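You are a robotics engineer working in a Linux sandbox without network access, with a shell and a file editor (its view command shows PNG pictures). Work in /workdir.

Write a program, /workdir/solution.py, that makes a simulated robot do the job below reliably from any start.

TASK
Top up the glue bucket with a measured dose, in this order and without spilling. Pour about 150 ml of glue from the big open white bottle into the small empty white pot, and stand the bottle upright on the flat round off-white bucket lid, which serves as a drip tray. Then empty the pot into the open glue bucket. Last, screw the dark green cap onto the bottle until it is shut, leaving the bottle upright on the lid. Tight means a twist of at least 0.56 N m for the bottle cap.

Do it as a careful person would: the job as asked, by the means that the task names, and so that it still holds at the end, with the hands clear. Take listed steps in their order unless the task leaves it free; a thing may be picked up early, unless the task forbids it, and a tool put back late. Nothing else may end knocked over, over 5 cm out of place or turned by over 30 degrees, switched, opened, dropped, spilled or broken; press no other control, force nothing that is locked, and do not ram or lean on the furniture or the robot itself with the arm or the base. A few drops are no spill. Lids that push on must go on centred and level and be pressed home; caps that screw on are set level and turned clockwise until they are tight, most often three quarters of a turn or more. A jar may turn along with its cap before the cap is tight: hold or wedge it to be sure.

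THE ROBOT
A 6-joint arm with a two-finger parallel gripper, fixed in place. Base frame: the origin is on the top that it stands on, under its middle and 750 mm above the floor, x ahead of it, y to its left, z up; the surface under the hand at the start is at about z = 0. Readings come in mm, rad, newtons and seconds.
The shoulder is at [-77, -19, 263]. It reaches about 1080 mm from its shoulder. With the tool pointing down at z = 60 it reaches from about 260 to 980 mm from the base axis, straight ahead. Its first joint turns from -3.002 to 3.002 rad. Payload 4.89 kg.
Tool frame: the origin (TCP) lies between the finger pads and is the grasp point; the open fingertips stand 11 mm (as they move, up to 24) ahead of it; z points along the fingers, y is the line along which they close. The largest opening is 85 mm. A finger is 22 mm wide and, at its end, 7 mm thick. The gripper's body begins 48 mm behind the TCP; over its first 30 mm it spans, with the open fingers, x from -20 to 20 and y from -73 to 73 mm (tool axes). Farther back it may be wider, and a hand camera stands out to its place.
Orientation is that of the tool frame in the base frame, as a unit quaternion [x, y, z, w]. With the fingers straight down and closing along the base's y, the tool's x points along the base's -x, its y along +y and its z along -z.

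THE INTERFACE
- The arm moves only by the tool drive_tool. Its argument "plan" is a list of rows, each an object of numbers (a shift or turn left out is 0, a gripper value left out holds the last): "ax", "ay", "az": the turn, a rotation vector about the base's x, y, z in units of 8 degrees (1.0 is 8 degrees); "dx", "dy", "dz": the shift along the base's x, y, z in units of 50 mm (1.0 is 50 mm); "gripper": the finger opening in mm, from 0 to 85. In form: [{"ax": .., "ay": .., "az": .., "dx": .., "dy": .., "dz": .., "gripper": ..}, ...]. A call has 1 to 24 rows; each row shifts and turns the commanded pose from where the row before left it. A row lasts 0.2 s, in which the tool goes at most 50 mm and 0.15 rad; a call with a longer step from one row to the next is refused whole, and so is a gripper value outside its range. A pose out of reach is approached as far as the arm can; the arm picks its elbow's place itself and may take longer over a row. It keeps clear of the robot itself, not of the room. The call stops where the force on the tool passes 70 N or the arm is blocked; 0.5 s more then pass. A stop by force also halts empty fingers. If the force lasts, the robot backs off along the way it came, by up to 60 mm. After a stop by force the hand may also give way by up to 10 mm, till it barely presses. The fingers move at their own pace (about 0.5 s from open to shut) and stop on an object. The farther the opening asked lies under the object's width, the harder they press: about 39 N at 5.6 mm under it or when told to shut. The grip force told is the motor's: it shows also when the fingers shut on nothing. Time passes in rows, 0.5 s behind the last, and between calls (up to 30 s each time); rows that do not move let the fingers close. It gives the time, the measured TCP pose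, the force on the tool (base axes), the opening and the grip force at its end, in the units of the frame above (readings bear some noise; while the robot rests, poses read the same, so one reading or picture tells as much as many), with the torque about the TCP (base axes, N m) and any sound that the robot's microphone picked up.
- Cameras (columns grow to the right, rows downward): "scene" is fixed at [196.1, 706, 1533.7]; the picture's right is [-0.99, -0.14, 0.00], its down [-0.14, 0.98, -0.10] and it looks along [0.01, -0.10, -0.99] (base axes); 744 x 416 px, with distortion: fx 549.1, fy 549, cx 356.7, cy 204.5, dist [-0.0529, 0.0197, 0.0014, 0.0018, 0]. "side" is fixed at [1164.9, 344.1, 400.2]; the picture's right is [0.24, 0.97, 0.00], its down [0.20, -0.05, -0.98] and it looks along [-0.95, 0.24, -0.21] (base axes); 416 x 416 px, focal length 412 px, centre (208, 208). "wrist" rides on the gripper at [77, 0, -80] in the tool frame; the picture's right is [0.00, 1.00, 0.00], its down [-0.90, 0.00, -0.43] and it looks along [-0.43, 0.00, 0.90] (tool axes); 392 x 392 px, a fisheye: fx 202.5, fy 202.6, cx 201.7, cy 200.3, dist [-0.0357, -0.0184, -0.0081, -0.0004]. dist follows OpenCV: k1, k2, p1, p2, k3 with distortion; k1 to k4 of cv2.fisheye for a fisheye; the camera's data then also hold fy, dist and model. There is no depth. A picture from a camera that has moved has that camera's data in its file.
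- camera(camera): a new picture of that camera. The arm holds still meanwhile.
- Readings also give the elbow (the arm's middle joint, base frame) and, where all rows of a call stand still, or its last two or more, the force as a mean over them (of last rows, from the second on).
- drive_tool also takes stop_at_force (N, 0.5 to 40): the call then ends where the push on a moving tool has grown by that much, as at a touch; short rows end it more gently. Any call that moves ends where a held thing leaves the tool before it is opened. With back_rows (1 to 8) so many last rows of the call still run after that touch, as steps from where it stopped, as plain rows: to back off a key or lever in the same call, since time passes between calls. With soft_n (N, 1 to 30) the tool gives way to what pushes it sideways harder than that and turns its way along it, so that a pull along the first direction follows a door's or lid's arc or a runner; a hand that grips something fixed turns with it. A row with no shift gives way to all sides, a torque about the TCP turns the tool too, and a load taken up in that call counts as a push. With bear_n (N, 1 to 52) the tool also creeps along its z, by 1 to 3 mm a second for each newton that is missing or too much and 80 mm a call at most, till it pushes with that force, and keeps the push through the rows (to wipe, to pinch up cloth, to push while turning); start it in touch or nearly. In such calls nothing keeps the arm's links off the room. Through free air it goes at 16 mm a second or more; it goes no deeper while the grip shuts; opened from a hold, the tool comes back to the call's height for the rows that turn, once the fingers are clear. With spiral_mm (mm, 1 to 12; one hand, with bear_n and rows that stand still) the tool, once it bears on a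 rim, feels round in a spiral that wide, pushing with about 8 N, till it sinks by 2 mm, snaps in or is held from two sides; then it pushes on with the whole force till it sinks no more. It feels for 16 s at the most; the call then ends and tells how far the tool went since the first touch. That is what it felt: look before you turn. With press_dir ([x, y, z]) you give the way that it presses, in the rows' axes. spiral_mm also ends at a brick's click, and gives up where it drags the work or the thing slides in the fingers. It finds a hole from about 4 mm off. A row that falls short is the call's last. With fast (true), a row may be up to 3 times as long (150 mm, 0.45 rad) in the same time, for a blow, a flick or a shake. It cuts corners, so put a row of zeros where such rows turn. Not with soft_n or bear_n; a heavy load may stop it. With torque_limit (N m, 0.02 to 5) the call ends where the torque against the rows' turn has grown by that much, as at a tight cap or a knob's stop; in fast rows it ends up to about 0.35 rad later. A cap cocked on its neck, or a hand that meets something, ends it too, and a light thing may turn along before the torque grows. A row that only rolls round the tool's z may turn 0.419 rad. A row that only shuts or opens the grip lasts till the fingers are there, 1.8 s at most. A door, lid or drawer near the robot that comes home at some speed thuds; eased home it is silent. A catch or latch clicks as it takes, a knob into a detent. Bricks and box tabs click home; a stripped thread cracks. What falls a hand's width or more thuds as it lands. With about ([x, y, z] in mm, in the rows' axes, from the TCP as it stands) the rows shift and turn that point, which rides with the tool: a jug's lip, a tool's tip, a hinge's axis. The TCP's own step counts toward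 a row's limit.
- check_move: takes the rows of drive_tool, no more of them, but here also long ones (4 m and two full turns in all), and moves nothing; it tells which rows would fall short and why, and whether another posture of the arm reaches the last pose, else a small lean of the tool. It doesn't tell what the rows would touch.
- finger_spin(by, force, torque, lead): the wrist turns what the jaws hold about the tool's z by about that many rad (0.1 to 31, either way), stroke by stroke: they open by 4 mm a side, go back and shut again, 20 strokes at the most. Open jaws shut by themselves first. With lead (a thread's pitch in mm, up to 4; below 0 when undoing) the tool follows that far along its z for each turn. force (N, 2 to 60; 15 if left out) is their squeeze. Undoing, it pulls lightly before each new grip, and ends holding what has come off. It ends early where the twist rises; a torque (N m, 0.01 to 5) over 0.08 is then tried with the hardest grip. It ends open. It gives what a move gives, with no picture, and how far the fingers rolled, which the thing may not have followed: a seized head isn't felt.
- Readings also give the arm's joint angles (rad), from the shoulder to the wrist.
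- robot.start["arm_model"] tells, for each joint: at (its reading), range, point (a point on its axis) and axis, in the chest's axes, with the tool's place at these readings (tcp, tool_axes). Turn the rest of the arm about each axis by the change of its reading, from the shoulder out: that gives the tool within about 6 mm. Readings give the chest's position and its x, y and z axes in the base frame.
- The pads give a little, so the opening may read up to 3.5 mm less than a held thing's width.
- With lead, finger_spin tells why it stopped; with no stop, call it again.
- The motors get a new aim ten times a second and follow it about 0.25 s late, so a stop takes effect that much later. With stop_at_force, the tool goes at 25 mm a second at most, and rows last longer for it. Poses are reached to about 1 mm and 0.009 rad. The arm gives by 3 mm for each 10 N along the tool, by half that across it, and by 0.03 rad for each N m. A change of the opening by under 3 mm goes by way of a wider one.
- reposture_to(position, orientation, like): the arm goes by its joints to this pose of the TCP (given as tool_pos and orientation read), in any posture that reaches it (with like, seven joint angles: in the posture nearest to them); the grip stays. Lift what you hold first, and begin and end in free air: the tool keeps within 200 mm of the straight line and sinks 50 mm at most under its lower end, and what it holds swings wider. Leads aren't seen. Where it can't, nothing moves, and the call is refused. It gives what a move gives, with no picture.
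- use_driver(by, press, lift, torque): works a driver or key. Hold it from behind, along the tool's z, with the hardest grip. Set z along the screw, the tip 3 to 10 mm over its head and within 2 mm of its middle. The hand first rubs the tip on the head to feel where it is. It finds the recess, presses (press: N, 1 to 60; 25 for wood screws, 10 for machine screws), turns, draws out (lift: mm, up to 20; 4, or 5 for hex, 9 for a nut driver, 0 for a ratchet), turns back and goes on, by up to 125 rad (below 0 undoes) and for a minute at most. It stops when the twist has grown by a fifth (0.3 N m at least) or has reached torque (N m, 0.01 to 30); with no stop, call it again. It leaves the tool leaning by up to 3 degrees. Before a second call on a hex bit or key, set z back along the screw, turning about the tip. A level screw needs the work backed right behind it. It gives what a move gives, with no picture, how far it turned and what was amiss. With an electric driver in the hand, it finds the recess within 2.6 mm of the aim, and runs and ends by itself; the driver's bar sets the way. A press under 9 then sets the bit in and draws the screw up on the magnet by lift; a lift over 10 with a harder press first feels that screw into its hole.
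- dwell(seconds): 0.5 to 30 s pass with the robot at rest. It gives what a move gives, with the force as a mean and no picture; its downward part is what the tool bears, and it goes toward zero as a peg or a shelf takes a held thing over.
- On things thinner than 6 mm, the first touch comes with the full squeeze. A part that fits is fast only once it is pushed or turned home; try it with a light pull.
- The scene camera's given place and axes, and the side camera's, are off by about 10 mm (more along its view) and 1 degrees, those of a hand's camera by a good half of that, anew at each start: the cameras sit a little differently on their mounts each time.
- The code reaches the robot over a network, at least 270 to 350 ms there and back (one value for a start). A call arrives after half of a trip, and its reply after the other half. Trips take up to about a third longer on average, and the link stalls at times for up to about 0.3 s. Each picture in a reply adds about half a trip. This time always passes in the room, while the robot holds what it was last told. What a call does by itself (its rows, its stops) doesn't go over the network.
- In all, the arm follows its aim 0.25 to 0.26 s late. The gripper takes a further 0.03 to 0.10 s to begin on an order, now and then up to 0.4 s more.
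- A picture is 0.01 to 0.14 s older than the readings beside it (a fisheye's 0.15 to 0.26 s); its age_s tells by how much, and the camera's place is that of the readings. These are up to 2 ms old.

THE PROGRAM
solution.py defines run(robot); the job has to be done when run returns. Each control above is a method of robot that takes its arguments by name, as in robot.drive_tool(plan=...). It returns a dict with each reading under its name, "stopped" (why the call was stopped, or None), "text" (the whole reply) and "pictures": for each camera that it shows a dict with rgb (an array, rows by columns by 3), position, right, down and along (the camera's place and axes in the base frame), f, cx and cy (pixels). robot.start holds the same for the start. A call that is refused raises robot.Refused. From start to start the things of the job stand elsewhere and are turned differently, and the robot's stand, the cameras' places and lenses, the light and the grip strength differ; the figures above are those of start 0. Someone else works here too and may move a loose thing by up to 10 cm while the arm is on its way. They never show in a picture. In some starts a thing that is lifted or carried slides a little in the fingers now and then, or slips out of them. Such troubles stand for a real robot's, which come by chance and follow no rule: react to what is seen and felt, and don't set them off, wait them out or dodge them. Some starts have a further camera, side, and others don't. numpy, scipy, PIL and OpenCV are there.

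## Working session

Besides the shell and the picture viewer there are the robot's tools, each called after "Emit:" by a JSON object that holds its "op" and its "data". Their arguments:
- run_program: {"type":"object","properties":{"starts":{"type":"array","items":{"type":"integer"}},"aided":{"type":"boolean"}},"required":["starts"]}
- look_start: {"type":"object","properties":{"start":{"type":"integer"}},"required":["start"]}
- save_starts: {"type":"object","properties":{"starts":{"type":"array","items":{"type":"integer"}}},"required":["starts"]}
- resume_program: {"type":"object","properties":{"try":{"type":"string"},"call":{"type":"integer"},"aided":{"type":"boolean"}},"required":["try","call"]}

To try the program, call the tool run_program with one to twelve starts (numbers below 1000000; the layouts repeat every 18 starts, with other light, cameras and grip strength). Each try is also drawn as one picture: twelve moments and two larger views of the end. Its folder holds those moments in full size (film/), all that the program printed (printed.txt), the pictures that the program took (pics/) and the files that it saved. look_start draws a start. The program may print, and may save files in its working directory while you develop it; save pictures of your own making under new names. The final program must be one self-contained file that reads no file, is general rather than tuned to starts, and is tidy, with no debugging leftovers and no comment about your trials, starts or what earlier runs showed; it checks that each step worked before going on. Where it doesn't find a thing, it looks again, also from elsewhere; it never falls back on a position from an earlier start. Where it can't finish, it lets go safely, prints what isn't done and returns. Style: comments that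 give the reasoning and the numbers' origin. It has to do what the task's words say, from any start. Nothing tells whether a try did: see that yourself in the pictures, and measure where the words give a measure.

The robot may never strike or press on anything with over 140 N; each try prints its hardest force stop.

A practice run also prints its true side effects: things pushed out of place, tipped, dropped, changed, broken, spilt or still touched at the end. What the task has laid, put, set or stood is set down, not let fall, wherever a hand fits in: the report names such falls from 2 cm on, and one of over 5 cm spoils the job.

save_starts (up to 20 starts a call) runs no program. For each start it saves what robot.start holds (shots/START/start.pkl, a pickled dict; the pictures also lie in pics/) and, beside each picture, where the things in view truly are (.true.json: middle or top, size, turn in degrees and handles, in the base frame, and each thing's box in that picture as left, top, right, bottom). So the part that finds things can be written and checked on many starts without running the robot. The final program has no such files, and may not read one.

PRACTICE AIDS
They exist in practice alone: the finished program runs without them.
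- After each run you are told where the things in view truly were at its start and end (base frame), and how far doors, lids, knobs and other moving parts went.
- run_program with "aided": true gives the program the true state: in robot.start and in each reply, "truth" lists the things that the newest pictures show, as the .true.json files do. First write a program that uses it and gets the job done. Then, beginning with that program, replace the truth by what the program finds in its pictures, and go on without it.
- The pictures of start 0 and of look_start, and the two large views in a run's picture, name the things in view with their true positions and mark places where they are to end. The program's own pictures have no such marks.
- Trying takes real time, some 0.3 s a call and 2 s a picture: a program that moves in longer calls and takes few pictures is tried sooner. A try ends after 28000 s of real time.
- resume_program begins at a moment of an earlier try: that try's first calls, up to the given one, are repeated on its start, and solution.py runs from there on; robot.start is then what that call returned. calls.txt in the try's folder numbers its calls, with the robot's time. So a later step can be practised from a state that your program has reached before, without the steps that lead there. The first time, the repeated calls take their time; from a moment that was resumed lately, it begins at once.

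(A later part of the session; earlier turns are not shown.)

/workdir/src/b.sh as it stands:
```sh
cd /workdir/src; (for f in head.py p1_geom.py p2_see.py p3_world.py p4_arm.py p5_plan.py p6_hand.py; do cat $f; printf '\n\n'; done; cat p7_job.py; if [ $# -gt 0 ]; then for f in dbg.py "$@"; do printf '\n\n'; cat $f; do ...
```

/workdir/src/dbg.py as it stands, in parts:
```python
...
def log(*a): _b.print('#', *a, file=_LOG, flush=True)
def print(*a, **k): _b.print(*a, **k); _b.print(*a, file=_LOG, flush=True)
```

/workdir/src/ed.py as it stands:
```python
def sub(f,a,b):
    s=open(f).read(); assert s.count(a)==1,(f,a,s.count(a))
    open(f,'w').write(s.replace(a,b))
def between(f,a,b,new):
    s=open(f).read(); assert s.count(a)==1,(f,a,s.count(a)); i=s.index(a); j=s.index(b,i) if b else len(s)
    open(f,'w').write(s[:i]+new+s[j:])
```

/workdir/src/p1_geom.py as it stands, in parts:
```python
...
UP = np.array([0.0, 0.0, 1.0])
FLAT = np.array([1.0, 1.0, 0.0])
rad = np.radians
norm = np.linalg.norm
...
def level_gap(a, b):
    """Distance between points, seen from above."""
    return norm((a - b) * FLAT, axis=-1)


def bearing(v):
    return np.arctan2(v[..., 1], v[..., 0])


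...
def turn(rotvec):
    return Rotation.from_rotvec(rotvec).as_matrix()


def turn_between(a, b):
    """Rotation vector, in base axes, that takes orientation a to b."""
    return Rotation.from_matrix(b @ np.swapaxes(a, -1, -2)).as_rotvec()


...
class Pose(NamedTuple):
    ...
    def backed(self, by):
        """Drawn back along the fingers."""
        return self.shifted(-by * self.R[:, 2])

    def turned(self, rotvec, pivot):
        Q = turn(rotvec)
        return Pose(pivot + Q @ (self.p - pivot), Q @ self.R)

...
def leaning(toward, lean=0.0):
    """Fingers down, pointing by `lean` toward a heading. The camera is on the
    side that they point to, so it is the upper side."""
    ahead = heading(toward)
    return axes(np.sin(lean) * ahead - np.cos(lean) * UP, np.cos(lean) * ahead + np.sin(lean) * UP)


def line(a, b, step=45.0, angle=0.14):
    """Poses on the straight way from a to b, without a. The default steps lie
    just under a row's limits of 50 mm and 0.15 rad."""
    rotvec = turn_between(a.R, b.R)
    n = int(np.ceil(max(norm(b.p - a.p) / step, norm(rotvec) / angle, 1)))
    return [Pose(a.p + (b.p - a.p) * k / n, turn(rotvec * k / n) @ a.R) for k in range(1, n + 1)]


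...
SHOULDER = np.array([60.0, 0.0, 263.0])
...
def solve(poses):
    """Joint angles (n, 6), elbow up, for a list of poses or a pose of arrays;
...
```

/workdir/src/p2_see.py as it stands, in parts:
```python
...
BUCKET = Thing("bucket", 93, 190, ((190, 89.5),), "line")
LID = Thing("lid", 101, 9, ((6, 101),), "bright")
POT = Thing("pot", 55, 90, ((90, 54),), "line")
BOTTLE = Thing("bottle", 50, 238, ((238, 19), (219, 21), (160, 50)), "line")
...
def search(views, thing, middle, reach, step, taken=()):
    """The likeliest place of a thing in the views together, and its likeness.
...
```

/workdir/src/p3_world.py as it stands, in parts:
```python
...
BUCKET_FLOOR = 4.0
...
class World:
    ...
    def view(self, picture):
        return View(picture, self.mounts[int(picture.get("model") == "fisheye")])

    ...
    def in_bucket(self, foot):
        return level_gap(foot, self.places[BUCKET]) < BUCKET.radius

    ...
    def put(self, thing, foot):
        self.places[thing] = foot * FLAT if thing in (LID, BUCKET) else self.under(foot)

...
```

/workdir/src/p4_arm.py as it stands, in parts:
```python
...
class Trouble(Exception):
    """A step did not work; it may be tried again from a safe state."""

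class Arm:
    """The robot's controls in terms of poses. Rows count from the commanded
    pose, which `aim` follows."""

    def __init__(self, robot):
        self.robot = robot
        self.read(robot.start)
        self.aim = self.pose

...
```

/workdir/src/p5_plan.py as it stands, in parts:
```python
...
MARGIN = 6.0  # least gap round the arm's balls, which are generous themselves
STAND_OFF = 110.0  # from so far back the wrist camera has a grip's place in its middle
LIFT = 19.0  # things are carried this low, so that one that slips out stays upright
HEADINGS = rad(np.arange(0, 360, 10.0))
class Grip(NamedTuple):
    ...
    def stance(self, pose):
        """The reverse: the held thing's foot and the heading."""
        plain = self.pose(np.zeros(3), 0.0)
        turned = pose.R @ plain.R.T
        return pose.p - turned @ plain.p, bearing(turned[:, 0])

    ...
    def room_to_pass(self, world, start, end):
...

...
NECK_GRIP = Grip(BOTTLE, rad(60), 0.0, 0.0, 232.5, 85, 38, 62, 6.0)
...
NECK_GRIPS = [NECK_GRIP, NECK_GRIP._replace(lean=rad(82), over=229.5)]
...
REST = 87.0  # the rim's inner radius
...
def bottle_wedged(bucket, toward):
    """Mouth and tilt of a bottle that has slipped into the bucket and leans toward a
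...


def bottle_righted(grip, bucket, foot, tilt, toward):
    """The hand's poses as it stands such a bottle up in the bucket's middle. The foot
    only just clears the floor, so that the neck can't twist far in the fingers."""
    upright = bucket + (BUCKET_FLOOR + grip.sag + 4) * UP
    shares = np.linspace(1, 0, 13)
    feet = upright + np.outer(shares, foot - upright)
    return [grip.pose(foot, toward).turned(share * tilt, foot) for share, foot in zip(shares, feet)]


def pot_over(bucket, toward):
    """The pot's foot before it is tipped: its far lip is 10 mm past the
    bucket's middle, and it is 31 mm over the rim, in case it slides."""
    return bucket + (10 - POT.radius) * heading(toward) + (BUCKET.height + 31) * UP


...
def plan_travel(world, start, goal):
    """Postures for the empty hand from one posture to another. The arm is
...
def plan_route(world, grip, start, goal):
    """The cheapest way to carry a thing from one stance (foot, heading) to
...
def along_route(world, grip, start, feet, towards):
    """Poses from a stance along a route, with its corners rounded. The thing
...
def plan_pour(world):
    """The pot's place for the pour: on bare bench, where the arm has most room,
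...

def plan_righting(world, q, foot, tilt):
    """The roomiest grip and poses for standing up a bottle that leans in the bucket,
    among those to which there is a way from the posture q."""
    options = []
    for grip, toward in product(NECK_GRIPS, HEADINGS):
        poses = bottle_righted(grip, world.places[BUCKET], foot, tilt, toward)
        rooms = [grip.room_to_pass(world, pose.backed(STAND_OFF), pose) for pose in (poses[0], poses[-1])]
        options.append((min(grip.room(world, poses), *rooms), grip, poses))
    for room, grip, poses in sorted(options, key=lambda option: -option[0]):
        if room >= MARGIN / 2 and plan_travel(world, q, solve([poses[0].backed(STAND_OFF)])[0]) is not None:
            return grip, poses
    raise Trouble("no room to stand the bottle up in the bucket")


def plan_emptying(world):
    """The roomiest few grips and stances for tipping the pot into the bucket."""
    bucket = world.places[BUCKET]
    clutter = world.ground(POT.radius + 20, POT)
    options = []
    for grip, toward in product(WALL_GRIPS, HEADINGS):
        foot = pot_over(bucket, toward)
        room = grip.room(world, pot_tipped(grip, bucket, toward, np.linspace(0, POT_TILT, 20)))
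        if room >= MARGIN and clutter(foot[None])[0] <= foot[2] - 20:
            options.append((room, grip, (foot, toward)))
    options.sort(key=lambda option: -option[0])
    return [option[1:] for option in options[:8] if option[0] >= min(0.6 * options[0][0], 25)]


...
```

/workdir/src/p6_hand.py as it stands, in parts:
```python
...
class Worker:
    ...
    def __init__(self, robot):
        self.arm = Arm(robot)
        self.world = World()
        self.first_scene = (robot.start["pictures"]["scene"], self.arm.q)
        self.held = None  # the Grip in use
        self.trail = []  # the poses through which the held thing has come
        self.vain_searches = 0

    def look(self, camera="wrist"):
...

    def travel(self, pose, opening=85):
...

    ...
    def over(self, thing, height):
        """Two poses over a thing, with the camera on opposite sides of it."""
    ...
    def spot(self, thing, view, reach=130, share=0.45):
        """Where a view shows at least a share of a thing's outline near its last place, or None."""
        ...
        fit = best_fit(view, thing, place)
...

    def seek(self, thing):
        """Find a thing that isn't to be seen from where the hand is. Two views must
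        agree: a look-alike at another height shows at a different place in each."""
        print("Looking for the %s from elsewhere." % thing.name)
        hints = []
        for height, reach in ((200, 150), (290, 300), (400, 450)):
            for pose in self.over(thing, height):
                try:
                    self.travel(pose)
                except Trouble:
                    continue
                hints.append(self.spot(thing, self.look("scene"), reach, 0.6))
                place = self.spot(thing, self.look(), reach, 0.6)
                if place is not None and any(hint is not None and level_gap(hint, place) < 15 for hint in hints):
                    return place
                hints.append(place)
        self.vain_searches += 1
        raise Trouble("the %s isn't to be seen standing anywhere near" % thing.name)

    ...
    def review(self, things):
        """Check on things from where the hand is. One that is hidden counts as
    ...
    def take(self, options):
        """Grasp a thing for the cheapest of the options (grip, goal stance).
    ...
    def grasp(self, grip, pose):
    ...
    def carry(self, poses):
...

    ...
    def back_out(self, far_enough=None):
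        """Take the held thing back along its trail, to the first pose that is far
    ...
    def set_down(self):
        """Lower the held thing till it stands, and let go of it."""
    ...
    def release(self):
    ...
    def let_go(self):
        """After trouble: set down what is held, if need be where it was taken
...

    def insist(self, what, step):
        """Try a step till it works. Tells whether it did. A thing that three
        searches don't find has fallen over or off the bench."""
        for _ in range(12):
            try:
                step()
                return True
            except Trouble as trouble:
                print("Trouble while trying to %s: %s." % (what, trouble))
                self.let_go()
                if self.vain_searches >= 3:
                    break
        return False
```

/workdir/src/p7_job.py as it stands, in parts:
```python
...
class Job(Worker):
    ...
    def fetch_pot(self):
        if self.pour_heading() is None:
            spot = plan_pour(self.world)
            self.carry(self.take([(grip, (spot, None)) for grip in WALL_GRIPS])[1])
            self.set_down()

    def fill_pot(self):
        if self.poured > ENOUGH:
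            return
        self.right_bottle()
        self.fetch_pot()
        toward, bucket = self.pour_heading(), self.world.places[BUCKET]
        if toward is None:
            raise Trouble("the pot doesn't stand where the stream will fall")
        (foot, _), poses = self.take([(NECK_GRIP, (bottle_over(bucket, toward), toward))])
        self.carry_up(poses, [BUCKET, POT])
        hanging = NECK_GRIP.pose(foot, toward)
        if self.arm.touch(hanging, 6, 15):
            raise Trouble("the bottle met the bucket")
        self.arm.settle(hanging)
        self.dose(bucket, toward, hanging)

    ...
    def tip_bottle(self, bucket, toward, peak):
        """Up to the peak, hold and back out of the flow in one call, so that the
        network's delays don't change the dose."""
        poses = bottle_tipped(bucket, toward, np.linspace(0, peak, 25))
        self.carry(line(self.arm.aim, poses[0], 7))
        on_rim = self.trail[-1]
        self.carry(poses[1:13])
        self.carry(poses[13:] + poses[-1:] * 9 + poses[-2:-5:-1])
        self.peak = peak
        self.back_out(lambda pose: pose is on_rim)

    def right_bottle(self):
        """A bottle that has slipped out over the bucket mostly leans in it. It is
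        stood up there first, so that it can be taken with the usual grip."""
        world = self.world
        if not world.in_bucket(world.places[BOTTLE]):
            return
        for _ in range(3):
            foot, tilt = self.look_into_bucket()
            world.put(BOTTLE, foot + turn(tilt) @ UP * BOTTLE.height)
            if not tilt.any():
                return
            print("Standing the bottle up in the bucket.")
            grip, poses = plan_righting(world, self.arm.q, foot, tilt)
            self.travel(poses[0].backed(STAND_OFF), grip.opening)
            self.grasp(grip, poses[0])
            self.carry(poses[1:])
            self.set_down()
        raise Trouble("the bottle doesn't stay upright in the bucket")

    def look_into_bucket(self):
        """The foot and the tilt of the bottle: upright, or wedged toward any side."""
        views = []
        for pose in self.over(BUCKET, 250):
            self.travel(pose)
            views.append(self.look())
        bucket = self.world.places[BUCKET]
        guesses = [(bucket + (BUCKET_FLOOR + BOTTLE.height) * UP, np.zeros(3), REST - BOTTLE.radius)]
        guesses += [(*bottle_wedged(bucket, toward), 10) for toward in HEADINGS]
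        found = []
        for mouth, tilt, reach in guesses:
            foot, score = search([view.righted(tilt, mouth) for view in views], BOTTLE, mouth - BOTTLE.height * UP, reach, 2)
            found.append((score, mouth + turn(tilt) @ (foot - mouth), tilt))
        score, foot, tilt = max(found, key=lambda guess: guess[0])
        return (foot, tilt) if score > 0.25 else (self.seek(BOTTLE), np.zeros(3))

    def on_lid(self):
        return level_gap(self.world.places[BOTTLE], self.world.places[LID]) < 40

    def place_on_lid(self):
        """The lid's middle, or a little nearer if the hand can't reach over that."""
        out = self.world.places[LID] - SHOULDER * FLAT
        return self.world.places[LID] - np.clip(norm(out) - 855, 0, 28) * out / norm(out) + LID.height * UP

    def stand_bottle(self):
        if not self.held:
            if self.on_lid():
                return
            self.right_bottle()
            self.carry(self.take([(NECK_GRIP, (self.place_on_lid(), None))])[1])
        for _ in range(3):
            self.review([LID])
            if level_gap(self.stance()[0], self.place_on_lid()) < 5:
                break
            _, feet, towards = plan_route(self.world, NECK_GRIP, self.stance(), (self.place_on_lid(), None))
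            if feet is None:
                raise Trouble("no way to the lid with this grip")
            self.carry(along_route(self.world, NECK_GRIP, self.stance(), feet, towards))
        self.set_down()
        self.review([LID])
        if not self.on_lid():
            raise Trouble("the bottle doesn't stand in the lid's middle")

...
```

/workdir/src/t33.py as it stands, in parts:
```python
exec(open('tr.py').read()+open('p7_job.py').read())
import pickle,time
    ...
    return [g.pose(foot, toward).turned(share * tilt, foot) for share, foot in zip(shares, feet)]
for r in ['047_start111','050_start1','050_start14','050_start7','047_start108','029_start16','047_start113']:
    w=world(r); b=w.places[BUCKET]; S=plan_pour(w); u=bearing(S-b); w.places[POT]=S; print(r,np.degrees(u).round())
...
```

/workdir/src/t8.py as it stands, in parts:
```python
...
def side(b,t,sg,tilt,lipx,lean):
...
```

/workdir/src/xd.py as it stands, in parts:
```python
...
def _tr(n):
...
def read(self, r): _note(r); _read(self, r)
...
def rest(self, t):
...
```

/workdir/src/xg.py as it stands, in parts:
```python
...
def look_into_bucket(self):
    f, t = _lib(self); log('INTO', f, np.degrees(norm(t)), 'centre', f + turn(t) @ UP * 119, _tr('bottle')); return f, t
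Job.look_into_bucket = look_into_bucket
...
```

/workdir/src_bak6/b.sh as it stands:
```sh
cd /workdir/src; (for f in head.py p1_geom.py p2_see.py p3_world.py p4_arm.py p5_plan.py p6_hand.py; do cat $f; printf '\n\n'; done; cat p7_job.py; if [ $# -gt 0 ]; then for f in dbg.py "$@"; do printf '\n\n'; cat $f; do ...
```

```bash
cd /workdir/src; cat > /tmp/x.py <<'E'
from ed import *
sub('p4_arm.py','''class Arm:''','''class Spill(Exception):
    """The open bottle has had a bad fall. No new try mends that."""


class Arm:''')
between('p5_plan.py','''def bottle_righted(''','''def pot_over(''','''def bottle_fished(grip, bucket, foot, tilt, toward):
    """The hand's poses as it rights such a bottle and lifts it out. The glue buoys
    it up meanwhile, so its weight doesn't twist the neck in the fingers."""
    upright = bucket + (BUCKET_FLOOR + 10) * UP
    shares = np.linspace(1, 0, 13)
    feet = upright + np.outer(shares, foot - upright)
    poses = [grip.pose(foot, toward).turned(share * tilt, foot) for share, foot in zip(shares, feet)]
    return poses + line(poses[-1], grip.pose(bucket + (BUCKET.height + LIFT + grip.sag) * UP, toward), 10)


''')
between('p5_plan.py','''def plan_righting(''','''def plan_emptying(''','''def plan_fishing(world, q, foot, tilt):
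    """The roomiest grip and poses for lifting the bottle out of the bucket, among
    those to which there is a way from the posture q."""
    options = []
    for grip, toward in product(NECK_GRIPS, HEADINGS):
        poses = bottle_fished(grip, world.places[BUCKET], foot, tilt, toward)
        room = min(grip.room(world, poses), grip.room_to_pass(world, poses[0].backed(STAND_OFF), poses[0]))
        options.append((room, grip, poses))
    for room, grip, poses in sorted(options, key=lambda option: -option[0]):
        if (room >= MARGIN / 2 and plan_travel(world, q, solve([poses[0].backed(STAND_OFF)])[0]) is not None
                and plan_route(world, grip, grip.stance(poses[-1]), (place_on_lid(world), None))[1] is not None):
            return grip, poses
    raise Trouble("no room to lift the bottle out of the bucket")


def place_on_lid(world):
    """The lid's middle, or a little nearer if the hand can't reach over that."""
    out = world.places[LID] - SHOULDER * FLAT
    return world.places[LID] - np.clip(norm(out) - 855, 0, 28) * out / norm(out) + LID.height * UP


''')
# hand
sub('p6_hand.py','''        self.vain_searches = 0
''','')
sub('p6_hand.py','''        self.vain_searches += 1
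        raise Trouble("the %s isn't to be seen standing anywhere near" % thing.name)''','''        raise (Spill if thing is BOTTLE else Trouble)("the %s isn't to be seen standing anywhere near" % thing.name)''')
between('p6_hand.py','''    def insist(self''',None,'''    def insist(self, what, step):
        """Try a step till it works. Tells whether it did. The same trouble four
        times running isn't chance."""
        troubles = []
        try:
            while len(troubles) < 12 and not (len(troubles) >= 4 and len(set(troubles[-4:])) == 1):
                try:
                    step()
                    return True
                except Trouble as trouble:
                    troubles.append(str(trouble))
                    print("Trouble while trying to %s: %s." % (what, trouble))
                    self.let_go()
        except Spill as spill:
            print("Stopping, as glue will have been spilt: %s." % spill)
        return False
''')
# job
sub('p7_job.py','''        self.right_bottle()
        self.fetch_pot()
''','''        if self.world.in_bucket(self.world.places[BOTTLE]):
            self.stand_bottle()  # it is taken anew from the drip tray
        self.fetch_pot()
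''')
between('p7_job.py','''        self.carry(poses[1:13])''','''    def on_lid(self):''','''        try:
            self.carry(poses[1:13])
            self.carry(poses[13:] + poses[-1:] * 9 + poses[-2:-5:-1])
            self.peak = peak
            self.back_out(lambda pose: pose is on_rim)
        except Trouble:
            # Nearly upright, it drops into the bucket foot first and keeps its glue.
            if self.arm.width < 2 and norm(turn_between(on_rim.R, self.arm.aim.R)) > rad(14):
                self.release()
                raise Spill("the bottle has slipped out while it was tipped") from None
            raise

    def fish_bottle(self):
        """Lift the bottle out of the bucket, if that is where it has slipped to."""
        foot, tilt = self.look_into_bucket()
        if foot is None:
            self.world.put(BOTTLE, self.seek(BOTTLE))
            return
        print("Lifting the bottle out of the bucket.")
        self.world.put(BOTTLE, foot + turn(tilt) @ UP * BOTTLE.height)  # the empty hand keeps clear of its neck
        grip, poses = plan_fishing(self.world, self.arm.q, foot, tilt)
        self.travel(poses[0].backed(STAND_OFF), grip.opening)
        self.grasp(grip, poses[0])
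        self.carry(poses[1:])
        self.arm.rest(15)  # it drips off

    def look_into_bucket(self):
        """The foot and the tilt of the bottle in it: upright, or wedged toward any side."""
        views = []
        for pose in self.over(BUCKET, 250):
            self.travel(pose)
            views.append(self.look())
        places = [place for view in views if (place := self.spot(BUCKET, view, 40, 0.6)) is not None]
        if places:  # the fall may have shifted it
            self.world.put(BUCKET, np.mean(places, 0))
        bucket = self.world.places[BUCKET]
        guesses = [(bucket + (BUCKET_FLOOR + BOTTLE.height) * UP, np.zeros(3), REST - BOTTLE.radius)]
        guesses += [(*bottle_wedged(bucket, toward), 12) for toward in HEADINGS]
        found = []
        for mouth, tilt, reach in guesses:
            righted = [view.righted(tilt, mouth) for view in views]
            foot, score = search(righted, BOTTLE, mouth - BOTTLE.height * UP, reach, 2)
            found.append((score, mouth + turn(tilt) @ (foot - mouth), tilt))
        score, foot, tilt = max(found, key=lambda guess: guess[0])
        return (foot, tilt) if score > 0.3 else (None, None)

''')
between('p7_job.py','''    def place_on_lid(self):''','''        self.set_down()
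        self.review([LID])''','''    def stand_bottle(self):
        world = self.world
        if not self.held and world.in_bucket(world.places[BOTTLE]):
            self.fish_bottle()
        if not self.held:
            if self.on_lid():
                return
            self.carry(self.take([(NECK_GRIP, (place_on_lid(world), None))])[1])
        for _ in range(3):
            self.review([LID])
            if level_gap(self.stance()[0], place_on_lid(world)) < 5:
                break
            _, feet, towards = plan_route(world, self.held, self.stance(), (place_on_lid(world), None))
            if feet is None:
                raise Trouble("no way to the lid with this grip")
            self.carry(along_route(world, self.held, self.stance(), feet, towards))
''')
sub('xg.py',"log('INTO', f, np.degrees(norm(t)), 'centre', f + turn(t) @ UP * 119, _tr('bottle'))","log('INTO', f, t, 'centre', None if f is None else f + turn(t) @ UP * 119, _tr('bottle'))")
sub('xd.py',"> 2700","> 1700")
E
PYTHONPATH=. python /tmp/x.py; cat > t35.py <<'E'
exec(open('t33.py').read().split("for r in [")[0])
import sys
for r in sys.argv[1:]:
    w=world(r); b=w.places[BUCKET]; S=plan_pour(w); u=bearing(S-b); w.places[POT]=S; out=[]; t0=time.time()
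    top=solve([Pose(b+440*UP,leaning(bearing(b)+1.57))])[0]
    for psi in list(u+np.pi+rad(np.arange(-90,91,20)))+[None]:
        m,tilt=bottle_wedged(b,psi) if psi else (b+242*UP,np.zeros(3)); foot=m-turn(tilt)@UP*238; w.put(BOTTLE,m)
        try:
            g,P=plan_fishing(w,top,foot,tilt); c,f,t=plan_route(w,g,g.stance(P[-1]),(place_on_lid(w),None)); o='%d/%d/%d'%(np.degrees(g.lean),g.room(w,P),g.room(w,along_route(w,g,g.stance(P[-1]),f,t)))
        except Trouble: o='--'
        out.append(o)
    print(r,np.degrees(u).round(),' '.join(out),'%.0fs'%(time.time()-t0))
E
time (python t35.py 047_start111 050_start1 050_start14 & python t35.py 050_start7 047_start108 047_start113; wait)
```

```text
047_start111 126.0 59/18/40 82/17/28 82/6/28 82/11/28 82/18/28 59/19/40 59/19/40 59/18/32 59/21/40 59/22/40 59/30/53 9s
050_start1 -78.0 59/15/25 -- -- 59/18/25 59/18/25 59/20/47 59/20/36 59/17/36 59/19/46 59/20/46 59/30/31 10s
050_start14 66.0 59/22/37 59/19/43 59/19/43 59/18/43 82/17/13 82/10/13 82/9/13 59/17/43 59/18/43 59/18/43 59/30/43 11s
050_start7 51.0 59/24/37 59/20/58 59/23/58 59/20/58 59/19/47 82/18/56 82/11/56 82/11/56 59/17/47 59/18/47 59/30/58 11s
047_start108 141.0 82/18/24 82/8/24 82/11/24 82/18/24 82/19/24 59/18/43 59/17/34 59/16/28 59/21/47 59/22/47 59/30/38 11s
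047_start113 81.0 59/22/29 59/19/29 59/19/29 59/11/29 -- -- -- 59/17/29 59/18/29 59/18/25 59/30/29 13s
real	0m38.369s
user	1m8.277s
sys	0m0.644s
```

```bash
cd /workdir/src; bash b.sh xd.py xg.py; python -m pyflakes ../solution.py 2>&1 | head
```

```text
python3.13: No module named pyflakes
```

Emit:
{"op": "run_program", "data": {"starts": [14,7,1,2,12], "aided": true}}

```text
start 14: the program ran to its end; ended at 650 s after 263 calls; force stops 0; side effects: none; picture: runs/052_start14/film.png
truly, at the start (base frame, mm): glue refill bottle middle [37.0, 650.0, 119.0], turned 162.0 degrees; glue pot middle [593.0, 655.0, 45.0], turned 19.0 degrees; bucket lid middle [238.0, 732.0, 5.0], turned -97.0 degrees; glue bucket middle [269.0, 273.0, 95.0], turned -172.0 degrees; honeycomb pad middle [399.0, 25.0, 314.0], turned -80.0 degrees; honeycomb pad middle [261.0, 43.0, 314.0], turned -83.0 degrees; honeycomb pad middle [404.0, 27.0, 284.0], turned -80.0 degrees; honeycomb pad middle [262.0, 46.0, 284.0], turned -84.0 degrees; honeycomb pad middle [405.0, 27.0, 254.0], turned -80.0 degrees; honeycomb pad middle [260.0, 43.0, 254.0], turned -82.0 degrees; honeycomb pad middle [403.0, 23.0, 224.0], turned -79.0 degrees; honeycomb pad middle [257.0, 44.0, 224.0], turned -83.0 degrees; honeycomb pad middle [256.0, 46.0, 194.0], turned -83.0 degrees; honeycomb pad middle [408.0, 19.0, 194.0], turned -80.0 degrees; bucket handle middle [322.0, 280.0, 94.0], turned to -135.0 degrees (shut -135.0, open 135.0); honeycomb pad middle [256.0, 49.0, 164.0], turned -84.0 degrees
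truly, at the end (base frame, mm): glue refill bottle middle [244.0, 735.0, 128.0], turned -61.0 degrees; glue pot middle [377.0, 540.0, 45.0], turned -11.0 degrees; bucket lid middle [239.0, 733.0, 4.0], turned -99.0 degrees; glue bucket middle [269.0, 273.0, 95.0], turned -172.0 degrees; bottle cap middle [245.0, 735.0, 243.0], turned -101.0 degrees
truly, parts that move: bucket handle turns from -135 (shut) to 135 (open) degrees: -135 at the start, -135 to -135 on the way, -135 at the end
Trouble while trying to pour 150 ml into the pot: INJECTED.
Lifting the bottle out of the bucket.
Poured 174 ml.
Tightened the cap with 0.59 N m.
Done.

start 7: the program ran to its end; ended at 314 s after 133 calls; force stops 0; side effects: glue bottle tipped; picture: runs/052_start7/film.png
truly, at the start (base frame, mm): glue refill bottle middle [103.0, 824.0, 119.0], turned 173.0 degrees; glue pot middle [553.0, 797.0, 45.0], turned -97.0 degrees; bucket lid middle [291.0, 562.0, 5.0], turned 0.0 degrees; glue bucket middle [269.0, 273.0, 95.0], turned -172.0 degrees
truly, at the end (base frame, mm): glue refill bottle middle [229.0, 257.0, 205.0], turned 118.0 degrees; glue pot middle [455.0, 501.0, 45.0], turned -154.0 degrees; bucket lid middle [291.0, 562.0, 5.0], turned 0.0 degrees; glue bucket middle [260.0, 266.0, 95.0], turned -171.0 degrees; bucket handle middle [313.0, 275.0, 94.0], turned to -135.0 degrees (shut -135.0, open 135.0); wrapper scrap middle [385.0, 364.0, 3.0], turned 180.0 degrees; foam strip middle [494.0, 376.0, 14.0]; empty sachet middle [402.0, 432.0, 5.0], its own corners [[380.0, 451.0, 0.0], [372.0, 426.0, 1.0], [421.0, 408.0, 4.0], [431.0, 442.0, 0.0]], 76% lying open; honeycomb pad middle [405.0, 27.0, 254.0], turned -80.0 degrees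; honeycomb pad middle [404.0, 27.0, 284.0], turned -80.0 degrees; foil scrap middle [246.0, 435.0, 3.0], turned -180.0 degrees; honeycomb pad middle [399.0, 25.0, 314.0], turned -80.0 degrees; honeycomb pad middle [403.0, 23.0, 224.0], turned -79.0 degrees; honeycomb pad middle [606.0, 202.0, 45.0], turned 174.0 degrees; paper scrap middle [218.0, 408.0, 2.0], turned 180.0 degrees; honeycomb pad middle [262.0, 46.0, 284.0], turned -84.0 degrees
truly, parts that move: bucket handle turns from -135 (shut) to 135 (open) degrees: -135 at the start, -135 to -135 on the way, -135 at the end
Trouble while trying to pour 150 ml into the pot: INJECTED.
Lifting the bottle out of the bucket.
Trouble while trying to pour 150 ml into the pot: the fingers have not got the bottle.
Lifting the bottle out of the bucket.
Trouble while trying to pour 150 ml into the pot: the fingers have not got the bottle.
Lifting the bottle out of the bucket.
Trouble while trying to pour 150 ml into the pot: the fingers have not got the bottle.
Lifting the bottle out of the bucket.
Trouble while trying to pour 150 ml into the pot: the fingers have not got the bottle.
Not done: pour 150 ml into the pot; stand the bottle on the lid; empty the pot into the bucket; screw the cap on tight.

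start 1: the program ran to its end; ended at 330 s after 152 calls; force stops 0; side effects: glue bottle is still touched; picture: runs/052_start1/film.png
truly, at the start (base frame, mm): glue refill bottle middle [697.0, -521.0, 119.0], turned 40.0 degrees; glue pot middle [342.0, -411.0, 45.0], turned -152.0 degrees; bucket lid middle [495.0, -240.0, 5.0], turned -45.0 degrees; glue bucket middle [713.0, -38.0, 95.0], turned -37.0 degrees
truly, at the end (base frame, mm): glue refill bottle middle [683.0, -77.0, 342.0], turned 50.0 degrees; glue pot middle [775.0, -325.0, 45.0], turned -72.0 degrees; bucket lid middle [495.0, -240.0, 5.0], turned -45.0 degrees; glue bucket middle [712.0, -34.0, 95.0], turned -37.0 degrees; honeycomb pad middle [881.0, 119.0, 314.0], turned 52.0 degrees; honeycomb pad middle [878.0, 118.0, 284.0], turned 51.0 degrees; honeycomb pad middle [882.0, 119.0, 254.0], turned 53.0 degrees; honeycomb pad middle [796.0, 229.0, 314.0], turned 55.0 degrees; honeycomb pad middle [883.0, 116.0, 224.0], turned 52.0 degrees; honeycomb pad middle [791.0, 232.0, 284.0], turned 55.0 degrees; bucket handle middle [669.0, -1.0, 94.0], turned to -135.0 degrees (shut -135.0, open 135.0); honeycomb pad middle [882.0, 114.0, 194.0], turned 52.0 degrees; honeycomb pad middle [790.0, 232.0, 254.0], turned 55.0 degrees; honeycomb pad middle [881.0, 111.0, 164.0], turned 51.0 degrees; honeycomb pad middle [794.0, 234.0, 224.0], turned 56.0 degrees; honeycomb pad middle [794.0, 240.0, 194.0], turned 55.0 degrees
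truly, parts that move: bucket handle turns from -135 (shut) to 135 (open) degrees: -135 at the start, -135 to -135 on the way, -135 at the end
Trouble while trying to pour 150 ml into the pot: INJECTED.
Lifting the bottle out of the bucket.
Trouble while trying to pour 150 ml into the pot: the fingers have not got the bottle.
Lifting the bottle out of the bucket.
Trouble while trying to pour 150 ml into the pot: stopped in row 7: the held thing left the tool; the commanded pose is now the measured one.
WATCHDOG 329.8 1704.9470074176788

start 2: the program ran to its end; ended at 629 s after 258 calls; force stops 0; side effects: none; picture: runs/052_start2/film.png
truly, at the start (base frame, mm): glue refill bottle middle [137.0, 880.0, 119.0], turned 99.0 degrees; glue pot middle [390.0, 830.0, 45.0], turned -63.0 degrees; bucket lid middle [280.0, 620.0, 5.0], turned -180.0 degrees; glue bucket middle [269.0, 323.0, 95.0], turned -172.0 degrees; honeycomb pad middle [399.0, 75.0, 314.0], turned -80.0 degrees; honeycomb pad middle [261.0, 93.0, 314.0], turned -83.0 degrees; honeycomb pad middle [404.0, 77.0, 284.0], turned -80.0 degrees; honeycomb pad middle [262.0, 96.0, 284.0], turned -84.0 degrees; honeycomb pad middle [405.0, 77.0, 254.0], turned -80.0 degrees; honeycomb pad middle [260.0, 93.0, 254.0], turned -82.0 degrees; honeycomb pad middle [403.0, 73.0, 224.0], turned -79.0 degrees; honeycomb pad middle [257.0, 94.0, 224.0], turned -83.0 degrees; honeycomb pad middle [408.0, 69.0, 194.0], turned -80.0 degrees; honeycomb pad middle [256.0, 96.0, 194.0], turned -83.0 degrees; honeycomb pad middle [405.0, 75.0, 164.0], turned -80.0 degrees; honeycomb pad middle [457.0, -111.0, 344.0], turned -81.0 degrees
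truly, at the end (base frame, mm): glue refill bottle middle [283.0, 621.0, 128.0], turned 26.0 degrees; glue pot middle [101.0, 548.0, 48.0], turned 56.0 degrees; bucket lid middle [281.0, 621.0, 4.0], turned 178.0 degrees; glue bucket middle [269.0, 323.0, 95.0], turned -172.0 degrees; bottle cap middle [283.0, 621.0, 243.0], turned -149.0 degrees; foil scrap middle [246.0, 485.0, 3.0], turned -180.0 degrees; bucket handle middle [322.0, 330.0, 94.0], turned to -135.0 degrees (shut -135.0, open 135.0); empty sachet middle [402.0, 482.0, 5.0], its own corners [[380.0, 501.0, 0.0], [372.0, 476.0, 1.0], [421.0, 458.0, 4.0], [431.0, 492.0, 0.0]], 76% lying open; paper scrap middle [83.0, 529.0, 2.0], turned -180.0 degrees; empty sachet middle [134.0, 448.0, 4.0], its own corners [[171.0, 462.0, 0.0], [130.0, 487.0, 3.0], [105.0, 440.0, 0.0], [139.0, 408.0, 0.0]], 96% lying open; wrapper scrap middle [385.0, 414.0, 3.0], turned 180.0 degrees
truly, parts that move: bucket handle turns from -135 (shut) to 135 (open) degrees: -135 at the start, -135 to -135 on the way, -135 at the end
Trouble while trying to pour 150 ml into the pot: INJECTED.
Lifting the bottle out of the bucket.
Poured 151 ml.
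Tightened the cap with 0.67 N m.
Done.

start 12: the program ran to its end; ended at 649 s after 264 calls; force stops 0; side effects: none; picture: runs/052_start12/film.png
truly, at the start (base frame, mm): glue refill bottle middle [285.0, 874.0, 119.0], turned -144.0 degrees; glue pot middle [696.0, 762.0, 45.0], turned 168.0 degrees; bucket lid middle [330.0, 620.0, 5.0], turned 180.0 degrees; glue bucket middle [319.0, 323.0, 95.0], turned -172.0 degrees; honeycomb pad middle [311.0, 93.0, 314.0], turned -83.0 degrees; honeycomb pad middle [312.0, 96.0, 284.0], turned -84.0 degrees; honeycomb pad middle [449.0, 75.0, 314.0], turned -80.0 degrees; honeycomb pad middle [310.0, 93.0, 254.0], turned -82.0 degrees; honeycomb pad middle [454.0, 77.0, 284.0], turned -80.0 degrees
truly, at the end (base frame, mm): glue refill bottle middle [336.0, 621.0, 128.0], turned -87.0 degrees; glue pot middle [80.0, 483.0, 45.0], turned 130.0 degrees; bucket lid middle [330.0, 621.0, 4.0], turned 178.0 degrees; glue bucket middle [323.0, 322.0, 95.0], turned -172.0 degrees; bottle cap middle [336.0, 621.0, 243.0], turned -106.0 degrees; foil scrap middle [296.0, 485.0, 3.0], turned 180.0 degrees; bucket handle middle [376.0, 329.0, 94.0], turned to -135.0 degrees (shut -135.0, open 135.0); empty sachet middle [452.0, 482.0, 5.0], its own corners [[430.0, 501.0, 0.0], [423.0, 475.0, 1.0], [471.0, 458.0, 4.0], [481.0, 491.0, 0.0]], 76% lying open; paper scrap middle [268.0, 458.0, 2.0], turned 180.0 degrees; paper scrap middle [133.0, 531.0, 2.0], turned 180.0 degrees; empty sachet middle [184.0, 448.0, 4.0], its own corners [[220.0, 462.0, 0.0], [180.0, 487.0, 3.0], [156.0, 440.0, 1.0], [189.0, 409.0, 0.0]], 95% lying open; wrapper scrap middle [436.0, 414.0, 3.0], turned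 180.0 degrees
truly, parts that move: bucket handle turns from -135 (shut) to 135 (open) degrees: -135 at the start, -135 to -135 on the way, -135 at the end
Trouble while trying to pour 150 ml into the pot: INJECTED.
Lifting the bottle out of the bucket.
Poured 150 ml.
Tightened the cap with 0.60 N m.
Done.
```

```bash
cd /workdir/runs; for r in 052_start14 052_start2 052_start12; do echo == $r; grep -E "TIP|INTO|POTW|rest 30|rest 15|Poured" $r/log.txt | cut -c1-170; done; for r in 052_start7 052_start1; do echo == $r; grep -A45 INJECTED $r/log.txt | grep -vE "travel_to|spot|go<settle" | cut -c1-200 | head -34; done
```

```text
== 052_start14
# 143 rest 30 [  0.01   0.02 -11.43] [ 0.04  0.01 -0.01] 37.3
# TIP peak 89.37 brink 84.90 poured 0.0
# INTO [244.69 245.92  25.65] [-0.32  0.38  0.  ] centre [288.19 282.42 130.23] T[287.0, 284.0, 130.0] y21.0 t29
# 220 rest 15 [  0.02  -0.03 -10.24] [-0.01 -0.01  0.01] 37.7
# 318 rest 30 [ -0.01   0.02 -10.18] [ 0.05 -0.05 -0.05] 37.4
# TIP peak 89.71 brink 85.24 poured 92.3
# 369 rest 30 [-0.01  0.   -9.08] [ 0.01 -0.01  0.02] 36.5
Poured 174 ml.
# 459 rest 30 [ 0.03 -0.01 -2.69] [ 0.15 -0.04  0.  ] 8.1
# POTWEIGHT ml 176.51403249630724
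== 052_start2
# 143 rest 30 [  0.     0.   -11.44] [ 0.01 -0.02 -0.02] 36.5
# TIP peak 89.37 brink 84.90 poured 0.0
# INTO [299.69 343.25  26.78] [ 0.17 -0.47  0.  ] centre [246.33 323.83 131.36] T[249.0, 322.0, 131.0] y119.0 t29
# 218 rest 15 [ -0.03  -0.01 -10.14] [-0.02  0.01  0.  ] 37.5
# 305 rest 30 [  0.     0.01 -10.09] [-0.02  0.    0.01] 36.8
# TIP peak 89.26 brink 84.91 poured 99.7
# 355 rest 30 [-0.04 -0.03 -9.4 ] [-0.02 -0.01  0.  ] 36.4
Poured 151 ml.
# 442 rest 30 [-0.04  0.   -2.31] [ 0.13 -0.05  0.02] 7.0
# POTWEIGHT ml 148.44903988183162
== 052_start12
# 155 rest 30 [  0.     0.01 -11.35] [0.02 0.01 0.01] 36.9
# TIP peak 89.37 brink 84.90 poured 0.0
# INTO [285.62 328.82  27.07] [ 0.09  0.49 -0.  ] centre [341.54 318.96 131.65] T[343.0, 317.0, 130.0] y-59.0 t29
# 228 rest 15 [ -0.02  -0.02 -10.09] [0.04 0.01 0.  ] 37.8
# 319 rest 30 [  0.01  -0.02 -10.06] [-0.01  0.03  0.04] 37.6
# TIP peak 89.53 brink 85.11 poured 95.3
# 369 rest 30 [ 0.02  0.   -9.32] [0.   0.02 0.01] 37.3
Poured 150 ml.
# 456 rest 30 [ 0.01 -0.01 -2.44] [ 0.09 -0.06  0.  ] 8.3
# POTWEIGHT ml 158.05022156573116
== 052_start7
Trouble while trying to pour 150 ml into the pot: INJECTED.
#    truth {'bottle': 'T[229.0, 254.0, 208.0] y116.0 t50', 'pot': 'T[455.0, 501.0, 45.0] y-154.0 t0', 'lid': 'T[291.0, 562.0, 5.0] y0.0 t0', 'bucket': 'T[260.0, 266.0, 95.0] y-171.0 t0'}
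#    truth {'bottle': 'T[229.0, 258.0, 206.0] y119.0 t49', 'pot': 'T[455.0, 501.0, 45.0] y-154.0 t0', 'lid': 'T[291.0, 562.0, 5.0] y0.0 t0', 'bucket': 'T[260.0, 266.0, 95.0] y-171.0 t0'}
# 176 retreat<release<let_go 2  p [289.9 304.  413.2] F [ 0.3  0.6 -0.3] T [-0.04  0.03 -0.01] w 0.0 q6 2.66 
# 177 grip<release<let_go 1  p [289.9 304.2 413.8] F [-0.1  0.   0. ] T [-0.01  0.   -0.01] w 85.3 q6 2.66 
# 179 retreat<release<let_go 5  p [288.6 305.5 523. ] F [-0.3 -0.3 -0.1] T [-0.04  0.    0.01] w 85.3 q6 2.68 
# INTO [223.12 240.87  30.93] [-0.25  0.43  0.  ] centre [272.3  269.26 135.51] T[229.0, 257.0, 205.0] y118.0 t49
Lifting the bottle out of the bucket.
# 204 touch<grasp<fish_bottle 8 {'stop_at_force': 6} p [319.6 294.6 237.4] F [0.2 0.5 0.6] T [ 0.02 -0.03 -0.02] w 85.3 q6 -0.08 
# 207 grip<grasp<fish_bottle 1  p [319.6 296.  234.2] F [0.1 0.2 0.1] T [0. 0. 0.] w 0.1 q6 -0.08 
Trouble while trying to pour 150 ml into the pot: the fingers have not got the bottle.
#    truth {'bottle': 'T[229.0, 257.0, 205.0] y118.0 t49', 'pot': 'T[455.0, 501.0, 45.0] y-154.0 t0', 'lid': 'T[291.0, 562.0, 5.0] y0.0 t0', 'bucket': 'T[260.0, 266.0, 95.0] y-171.0 t0'}
#    truth {'bottle': 'T[229.0, 257.0, 205.0] y118.0 t49', 'pot': 'T[455.0, 501.0, 45.0] y-154.0 t0', 'lid': 'T[291.0, 562.0, 5.0] y0.0 t0', 'bucket': 'T[260.0, 266.0, 95.0] y-171.0 t0'}
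# 209 retreat<release<let_go 2  p [319.6 297.8 274.1] F [-0.7  0.6  0.1] T [-0.01  0.01 -0.01] w 0.1 q6 -0.09 
# 211 grip<release<let_go 1  p [319.6 297.7 273.8] F [ 0.1  0.2 -0.4] T [ 0.   -0.01  0.  ] w 85.1 q6 -0.08 
# 213 retreat<release<let_go 5  p [404.4 365.8 277.3] F [-0.5 -1.3  0.3] T [ 0.    0.   -0.01] w 85.1 q6 -0.08 
# INTO [222.72 241.07  30.93] [-0.25  0.43  0.  ] centre [271.9  269.47 135.51] T[229.0, 257.0, 205.0] y118.0 t49
Lifting the bottle out of the bucket.
# 238 touch<grasp<fish_bottle 8 {'stop_at_force': 6} p [318.8 297.4 235.4] F [ 0.2 -0.7  0. ] T [-0.03  0.03  0.01] w 85.1 q6 -0.08 
# 241 grip<grasp<fish_bottle 1  p [319.1 296.  235.3] F [-0.3  0.1  0. ] T [-0.02  0.03 -0.01] w 0.0 q6 -0.09 
Trouble while trying to pour 150 ml into the pot: the fingers have not got the bottle.
#    truth {'bottle': 'T[229.0, 257.0, 205.0] y118.0 t49', 'pot': 'T[455.0, 501.0, 45.0] y-154.0 t0', 'lid': 'T[291.0, 562.0, 5.0] y0.0 t0', 'bucket': 'T[260.0, 266.0, 95.0] y-171.0 t0'}
#    truth {'bottle': 'T[229.0, 257.0, 205.0] y118.0 t49', 'pot': 'T[455.0, 501.0, 45.0] y-154.0 t0', 'lid': 'T[291.0, 562.0, 5.0] y0.0 t0', 'bucket': 'T[260.0, 266.0, 95.0] y-171.0 t0'}
# 243 retreat<release<let_go 2  p [318.1 295.2 275.1] F [ 0.1  0.5 -0.1] T [-0.01 -0.01 -0.01] w 0.0 q6 -0.09 
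# 245 grip<release<let_go 1  p [318.1 295.2 274.9] F [ 0.1  0.1 -0.1] T [ 0.03  0.02 -0.02] w 85.5 q6 -0.09 
# 247 retreat<release<let_go 5  p [404.8 365.3 279.3] F [-0.4 -0.5 -0.4] T [ 0.   -0.04  0.02] w 85.5 q6 -0.09 
# INTO [222.78 241.08  30.93] [-0.25  0.43  0.  ] centre [271.96 269.47 135.51] T[229.0, 257.0, 205.0] y118.0 t49
Lifting the bottle out of the bucket.
== 052_start1
Trouble while trying to pour 150 ml into the pot: INJECTED.
#    truth {'bottle': 'T[723.0, -55.0, 123.0] y34.0 t0', 'pot': 'T[775.0, -325.0, 45.0] y-72.0 t0', 'lid': 'T[495.0, -240.0, 5.0] y-45.0 t0', 'bucket': 'T[711.0, -31.0, 95.0] y-37.0 t0'}
#    truth {'bottle': 'T[723.0, -55.0, 123.0] y34.0 t0', 'pot': 'T[775.0, -325.0, 45.0] y-72.0 t0', 'lid': 'T[495.0, -240.0, 5.0] y-45.0 t0', 'bucket': 'T[711.0, -31.0, 95.0] y-37.0 t0'}
# 161 retreat<release<let_go 2  p [721.2 -74.3 412.5] F [-0.1  0.2  0.6] T [0.07 0.01 0.02] w 0.0 q6 -1.98 
# 163 grip<release<let_go 1  p [721.2 -74.3 412.3] F [-0.1  0.   0. ] T [ 0.01 -0.01  0.01] w 85.1 q6 -1.98 
# 164 retreat<release<let_go 5  p [717.  -55.9 422.6] F [ 2.5 -0.7 -4.2] T [-0.22 -0.24 -0.09] w 85.1 q6 -1.93 STOP the arm fell short
# 165 retreat<release<let_go 4  p [701.8  19.7 468.7] F [0.  0.5 0.2] T [ 0.05 -0.04  0.03] w 85.1 q6 -1.69 
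# INTO [690.38 -58.3    4.  ] [0. 0. 0.] centre [690.38 -58.3  123.  ] T[692.0, -38.0, 133.0] y30.0 t29
Lifting the bottle out of the bucket.
# 188 touch<grasp<fish_bottle 8 {'stop_at_force': 6} p [690.6 -58.9 237.2] F [0.1 0.1 0.4] T [ 0.   -0.03 -0.01] w 85.1 q6 0.80 
# 191 grip<grasp<fish_bottle 1  p [690.5 -58.5 236.2] F [-0.1 -0.1 -0.1] T [-0.01  0.03 -0.01] w 0.1 q6 0.80 
Trouble while trying to pour 150 ml into the pot: the fingers have not got the bottle.
#    truth {'bottle': 'T[696.0, -22.0, 132.0] y58.0 t29', 'pot': 'T[775.0, -325.0, 45.0] y-72.0 t0', 'lid': 'T[495.0, -240.0, 5.0] y-45.0 t0', 'bucket': 'T[712.0, -34.0, 95.0] y-37.0 t0'}
#    truth {'bottle': 'T[696.0, -22.0, 132.0] y58.0 t29', 'pot': 'T[775.0, -325.0, 45.0] y-72.0 t0', 'lid': 'T[495.0, -240.0, 5.0] y-45.0 t0', 'bucket': 'T[712.0, -34.0, 95.0] y-37.0 t0'}
# 194 retreat<release<let_go 2  p [691.7 -59.5 275.5] F [-0.2  0.  -1. ] T [ 0.02 -0.02  0.  ] w 0.1 q6 0.80 
# 195 grip<release<let_go 1  p [691.9 -59.5 276.2] F [ 0.1 -0.1 -0.2] T [-0.01 -0.01  0.  ] w 85.0 q6 0.80 
# 197 retreat<release<let_go 5  p [ 675.4 -153.4  330.1] F [-1.3  0.5  0.1] T [0.   0.01 0.02] w 85.0 q6 0.65 
# INTO [739.29 -59.41  26.99] [-0.32 -0.38  0.  ] centre [695.79 -22.91 131.57] T[696.0, -22.0, 132.0] y58.0 t29
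Lifting the bottle out of the bucket.
# 220 touch<grasp<fish_bottle 8 {'stop_at_force': 6} p [654.  13. 231.] F [-0.6 -0.3  0. ] T [0.01 0.   0.01] w 85.0 q6 0.55 
# 224 grip<grasp<fish_bottle 1  p [654.1  11.3 231.1] F [0.4 0.1 0.1] T [-0.01 -0.01  0.01] w 39.1 q6 0.56 
# 233 move_held<carry<fish_bottle 33  p [713.5 -33.3 447.7] F [  0.2   0.4 -10.2] T [ 0.05 -0.03  0.  ] w 37.7 q6 0.43 
# 248 rest 15 [-0.01  0.   -9.81] [ 0.04  0.   -0.01] 37.7
# 258 move_held<carry<stand_bottle 34  p [ 494.5 -240.   266.7] F [ -0.3  -0.5 -10.3] T [ 0.03 -0.01 -0.06] w 37.7 q6 0.23 
# 263 touch<set_down<stand_bottle 14 {'stop_at_force': 4} p [ 494.8 -240.8  244.7] F [-1.   0.5 -8.2] T [-0.01 -0.02 -0.01] w 37.7 q6 0.23 STOP stopped in row 9: the force on the tool changed by as mu
# 264 go<set_down<stand_bottle 1  p [ 495.3 -241.3  244.5] F [-1.2 -0.8 -2.1] T [0.1  0.02 0.02] w 37.7 q6 0.23 
# 266 grip<release<set_down 1  p [ 495.5 -241.5  244.8] F [-0.1 -0.5 -1.2] T [ 0.   -0.03 -0.03] w 84.8 q6 0.23 
# 267 retreat<release<set_down 5  p [ 511.  -335.1  300. ] F [-0.2  0.2 -0.6] T [ 0.05 -0.01 -0.06] w 84.8 q6 0.20 
```

```bash
cd /workdir/runs; tail -22 052_start1/log.txt | cut -c1-220; grep -n "fell short" */log.txt */printed.txt | grep -v "047_start115\|048_\|049_" | grep -E "^0(4[4-9]|5)" | cut -c1-220 | head
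```

```text
#      spot bucket scene [712.6 -33.    0. ] d [-1.  -0.5] sh 1.00 r 93.5 ok T[712.0, -34.0, 95.0] y-37.0 t0
#      spot pot fish [ 773.8 -325.3    0. ] d [-0.9  0. ] sh 1.00 r 53.1 ok T[775.0, -325.0, 45.0] y-72.0 t0
#      spot pot scene [ 774.8 -325.6    0. ] d [ 0.1 -0.3] sh 1.00 r 53.6 ok T[775.0, -325.0, 45.0] y-72.0 t0
#      spot cap fish [ 545.  -585.4    0. ] d [-1.9 -0.6] sh 1.00 r 20.0 ok 
#      spot cap scene [ 547.  -585.4    0. ] d [ 0.2 -0.5] sh 0.93 r 22.0 ok 
#      spot bottle fish [ 478.9 -240.9    9. ] d [-0.4 -0.4] sh 1.00 r 18.2 ok T[479.0, -242.0, 128.0] y49.0 t0
# 307 go<settle<approach 3  p [ 468.1 -195.   268.4] F [-0.6  0.5 -0.2] T [0.03 0.03 0.  ] w 85.3 q6 -2.46 
# 308 go<settle<approach 1  p [ 468.7 -193.7  268.2] F [-0.2  1.6 -0.9] T [0.01 0.02 0.  ] w 85.3 q6 -2.46 
#      spot bottle fish [ 478.8 -240.6    9. ] d [-0.1  0.3] sh 1.00 r 18.2 ok T[479.0, -242.0, 128.0] y49.0 t0
# 310 go<settle<approach 1  p [ 468.6 -193.9  269.2] F [-1.1 -0.8 -0.1] T [ 0.    0.   -0.04] w 85.3 q6 -2.46 
# 311 go<settle<approach 1  p [ 468.6 -193.9  269.3] F [-0.4 -0.6 -0.3] T [ 0.01 -0.01 -0.05] w 85.3 q6 -2.46 
# 314 touch<grasp<take 4 {'stop_at_force': 6} p [ 478.9 -241.3  241.8] F [ 0.2  0.3 -0.1] T [ 0.02 -0.01  0.01] w 85.3 q6 -2.57 
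# 315 go<settle<grasp 1  p [ 478.8 -241.2  241.9] F [ 0.2 -0.1 -0. ] T [ 0.03  0.01 -0.02] w 85.3 q6 -2.57 
# 316 go<settle<grasp 1  p [ 478.8 -241.2  241.9] F [-0.9 -0.4 -0.6] T [0.01 0.06 0.01] w 85.3 q6 -2.57 
# 318 grip<grasp<take 1  p [ 478.6 -241.1  242.1] F [-0.1  0.2  1.4] T [-0.02 -0.01  0.02] w 38.5 q6 -2.57 
# 320 move_held<carry<carry_up 6  p [ 515.9 -210.9  266.2] F [  0.   -0.4 -10.8] T [0.01 0.   0.03] w 37.4 q6 -2.46 
# 322 touch<carry_up<carry_up 4 {'stop_at_force': 4} p [ 515.4 -211.   253.5] F [ -0.4   0.  -10. ] T [ 0.01  0.   -0.02] w 37.4 q6 -2.46 
# 323 go<carry_up<carry_up 1  p [ 515.9 -211.3  265.8] F [ -1.1   0.  -10.1] T [-0.05 -0.02  0.  ] w 37.4 q6 -2.46 
#      spot bucket scene [712.6 -33.    0. ] d [-0.9 -0.5] sh 0.96 r 93.4 ok T[712.0, -34.0, 95.0] y-37.0 t0
#      spot pot fish [ 774.2 -324.8    0. ] d [-0.5  0.5] sh 1.00 r 53.2 ok T[775.0, -325.0, 45.0] y-72.0 t0
#      spot pot scene [ 774.8 -325.6    0. ] d [ 0.1 -0.3] sh 1.00 r 53.6 ok T[775.0, -325.0, 45.0] y-72.0 t0
WATCHDOG 329.8 1704.9470074176788
051_start7/log.txt:62:# 169 grip<tip_bottle<dose 1  p [279.3 290.3 373.2] F [-0.  -0.  -0.1] T [0.01 0.02 0.  ] w 0.3 q6 2.60 STOP the arm fell short
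052_start1/log.txt:70:# 164 retreat<release<let_go 5  p [717.  -55.9 422.6] F [ 2.5 -0.7 -4.2] T [-0.22 -0.24 -0.09] w 85.1 q6 -1.93 STOP the arm fell short
046_start17/printed.txt:50:# 103 retreat<release<let_go 5  p [239.3 765.  339.6] F [-0.6  0.2 -0.4] T [0.01 0.   0.03] w 85.3 q6 0.62 STOP the arm fell short
046_start17/printed.txt:51:# 104 retreat<release<let_go 2  p [242.1 763.8 340.5] F [0.2 0.3 0.1] T [ 0.02 -0.01  0.03] w 85.3 q6 0.62 STOP the arm fell short
046_start17/printed.txt:52:# 106 retreat<release<let_go 2  p [244.2 763.1 342.1] F [ 0.6  0.4 -0.5] T [ 0.   -0.03  0.01] w 85.3 q6 0.62 STOP the arm fell short
050_start1/printed.txt:70:# 163 retreat<release<let_go 5  p [717.6 -59.2 421.3] F [ 3.7 -0.4 -6. ] T [-0.3  -0.29 -0.13] w 84.9 q6 -1.94 STOP the arm fell short
050_start1/printed.txt:71:# 164 retreat<release<let_go 4  p [716.9 -56.4 423.3] F [ 3.  -0.8 -6.1] T [-0.28 -0.35 -0.09] w 84.9 q6 -1.94 STOP the arm fell short
050_start14/printed.txt:67:# 166 retreat<release<let_go 5  p [262.8 256.6 443.2] F [ 0.4  0.1 -0.9] T [0.02 0.03 0.04] w 85.3 q6 0.62 STOP the arm fell short
050_start14/printed.txt:68:# 167 retreat<release<let_go 2  p [262.8 256.3 444.9] F [-0.6  0.1  0.1] T [ 0.02  0.   -0.01] w 85.3 q6 0.63 STOP the arm fell short
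050_start14/printed.txt:69:# 168 retreat<release<let_go 2  p [262.9 256.1 445.9] F [-0.1  0.7 -0.3] T [ 0.01 -0.01  0.05] w 85.3 q6 0.63 STOP the arm fell short
```

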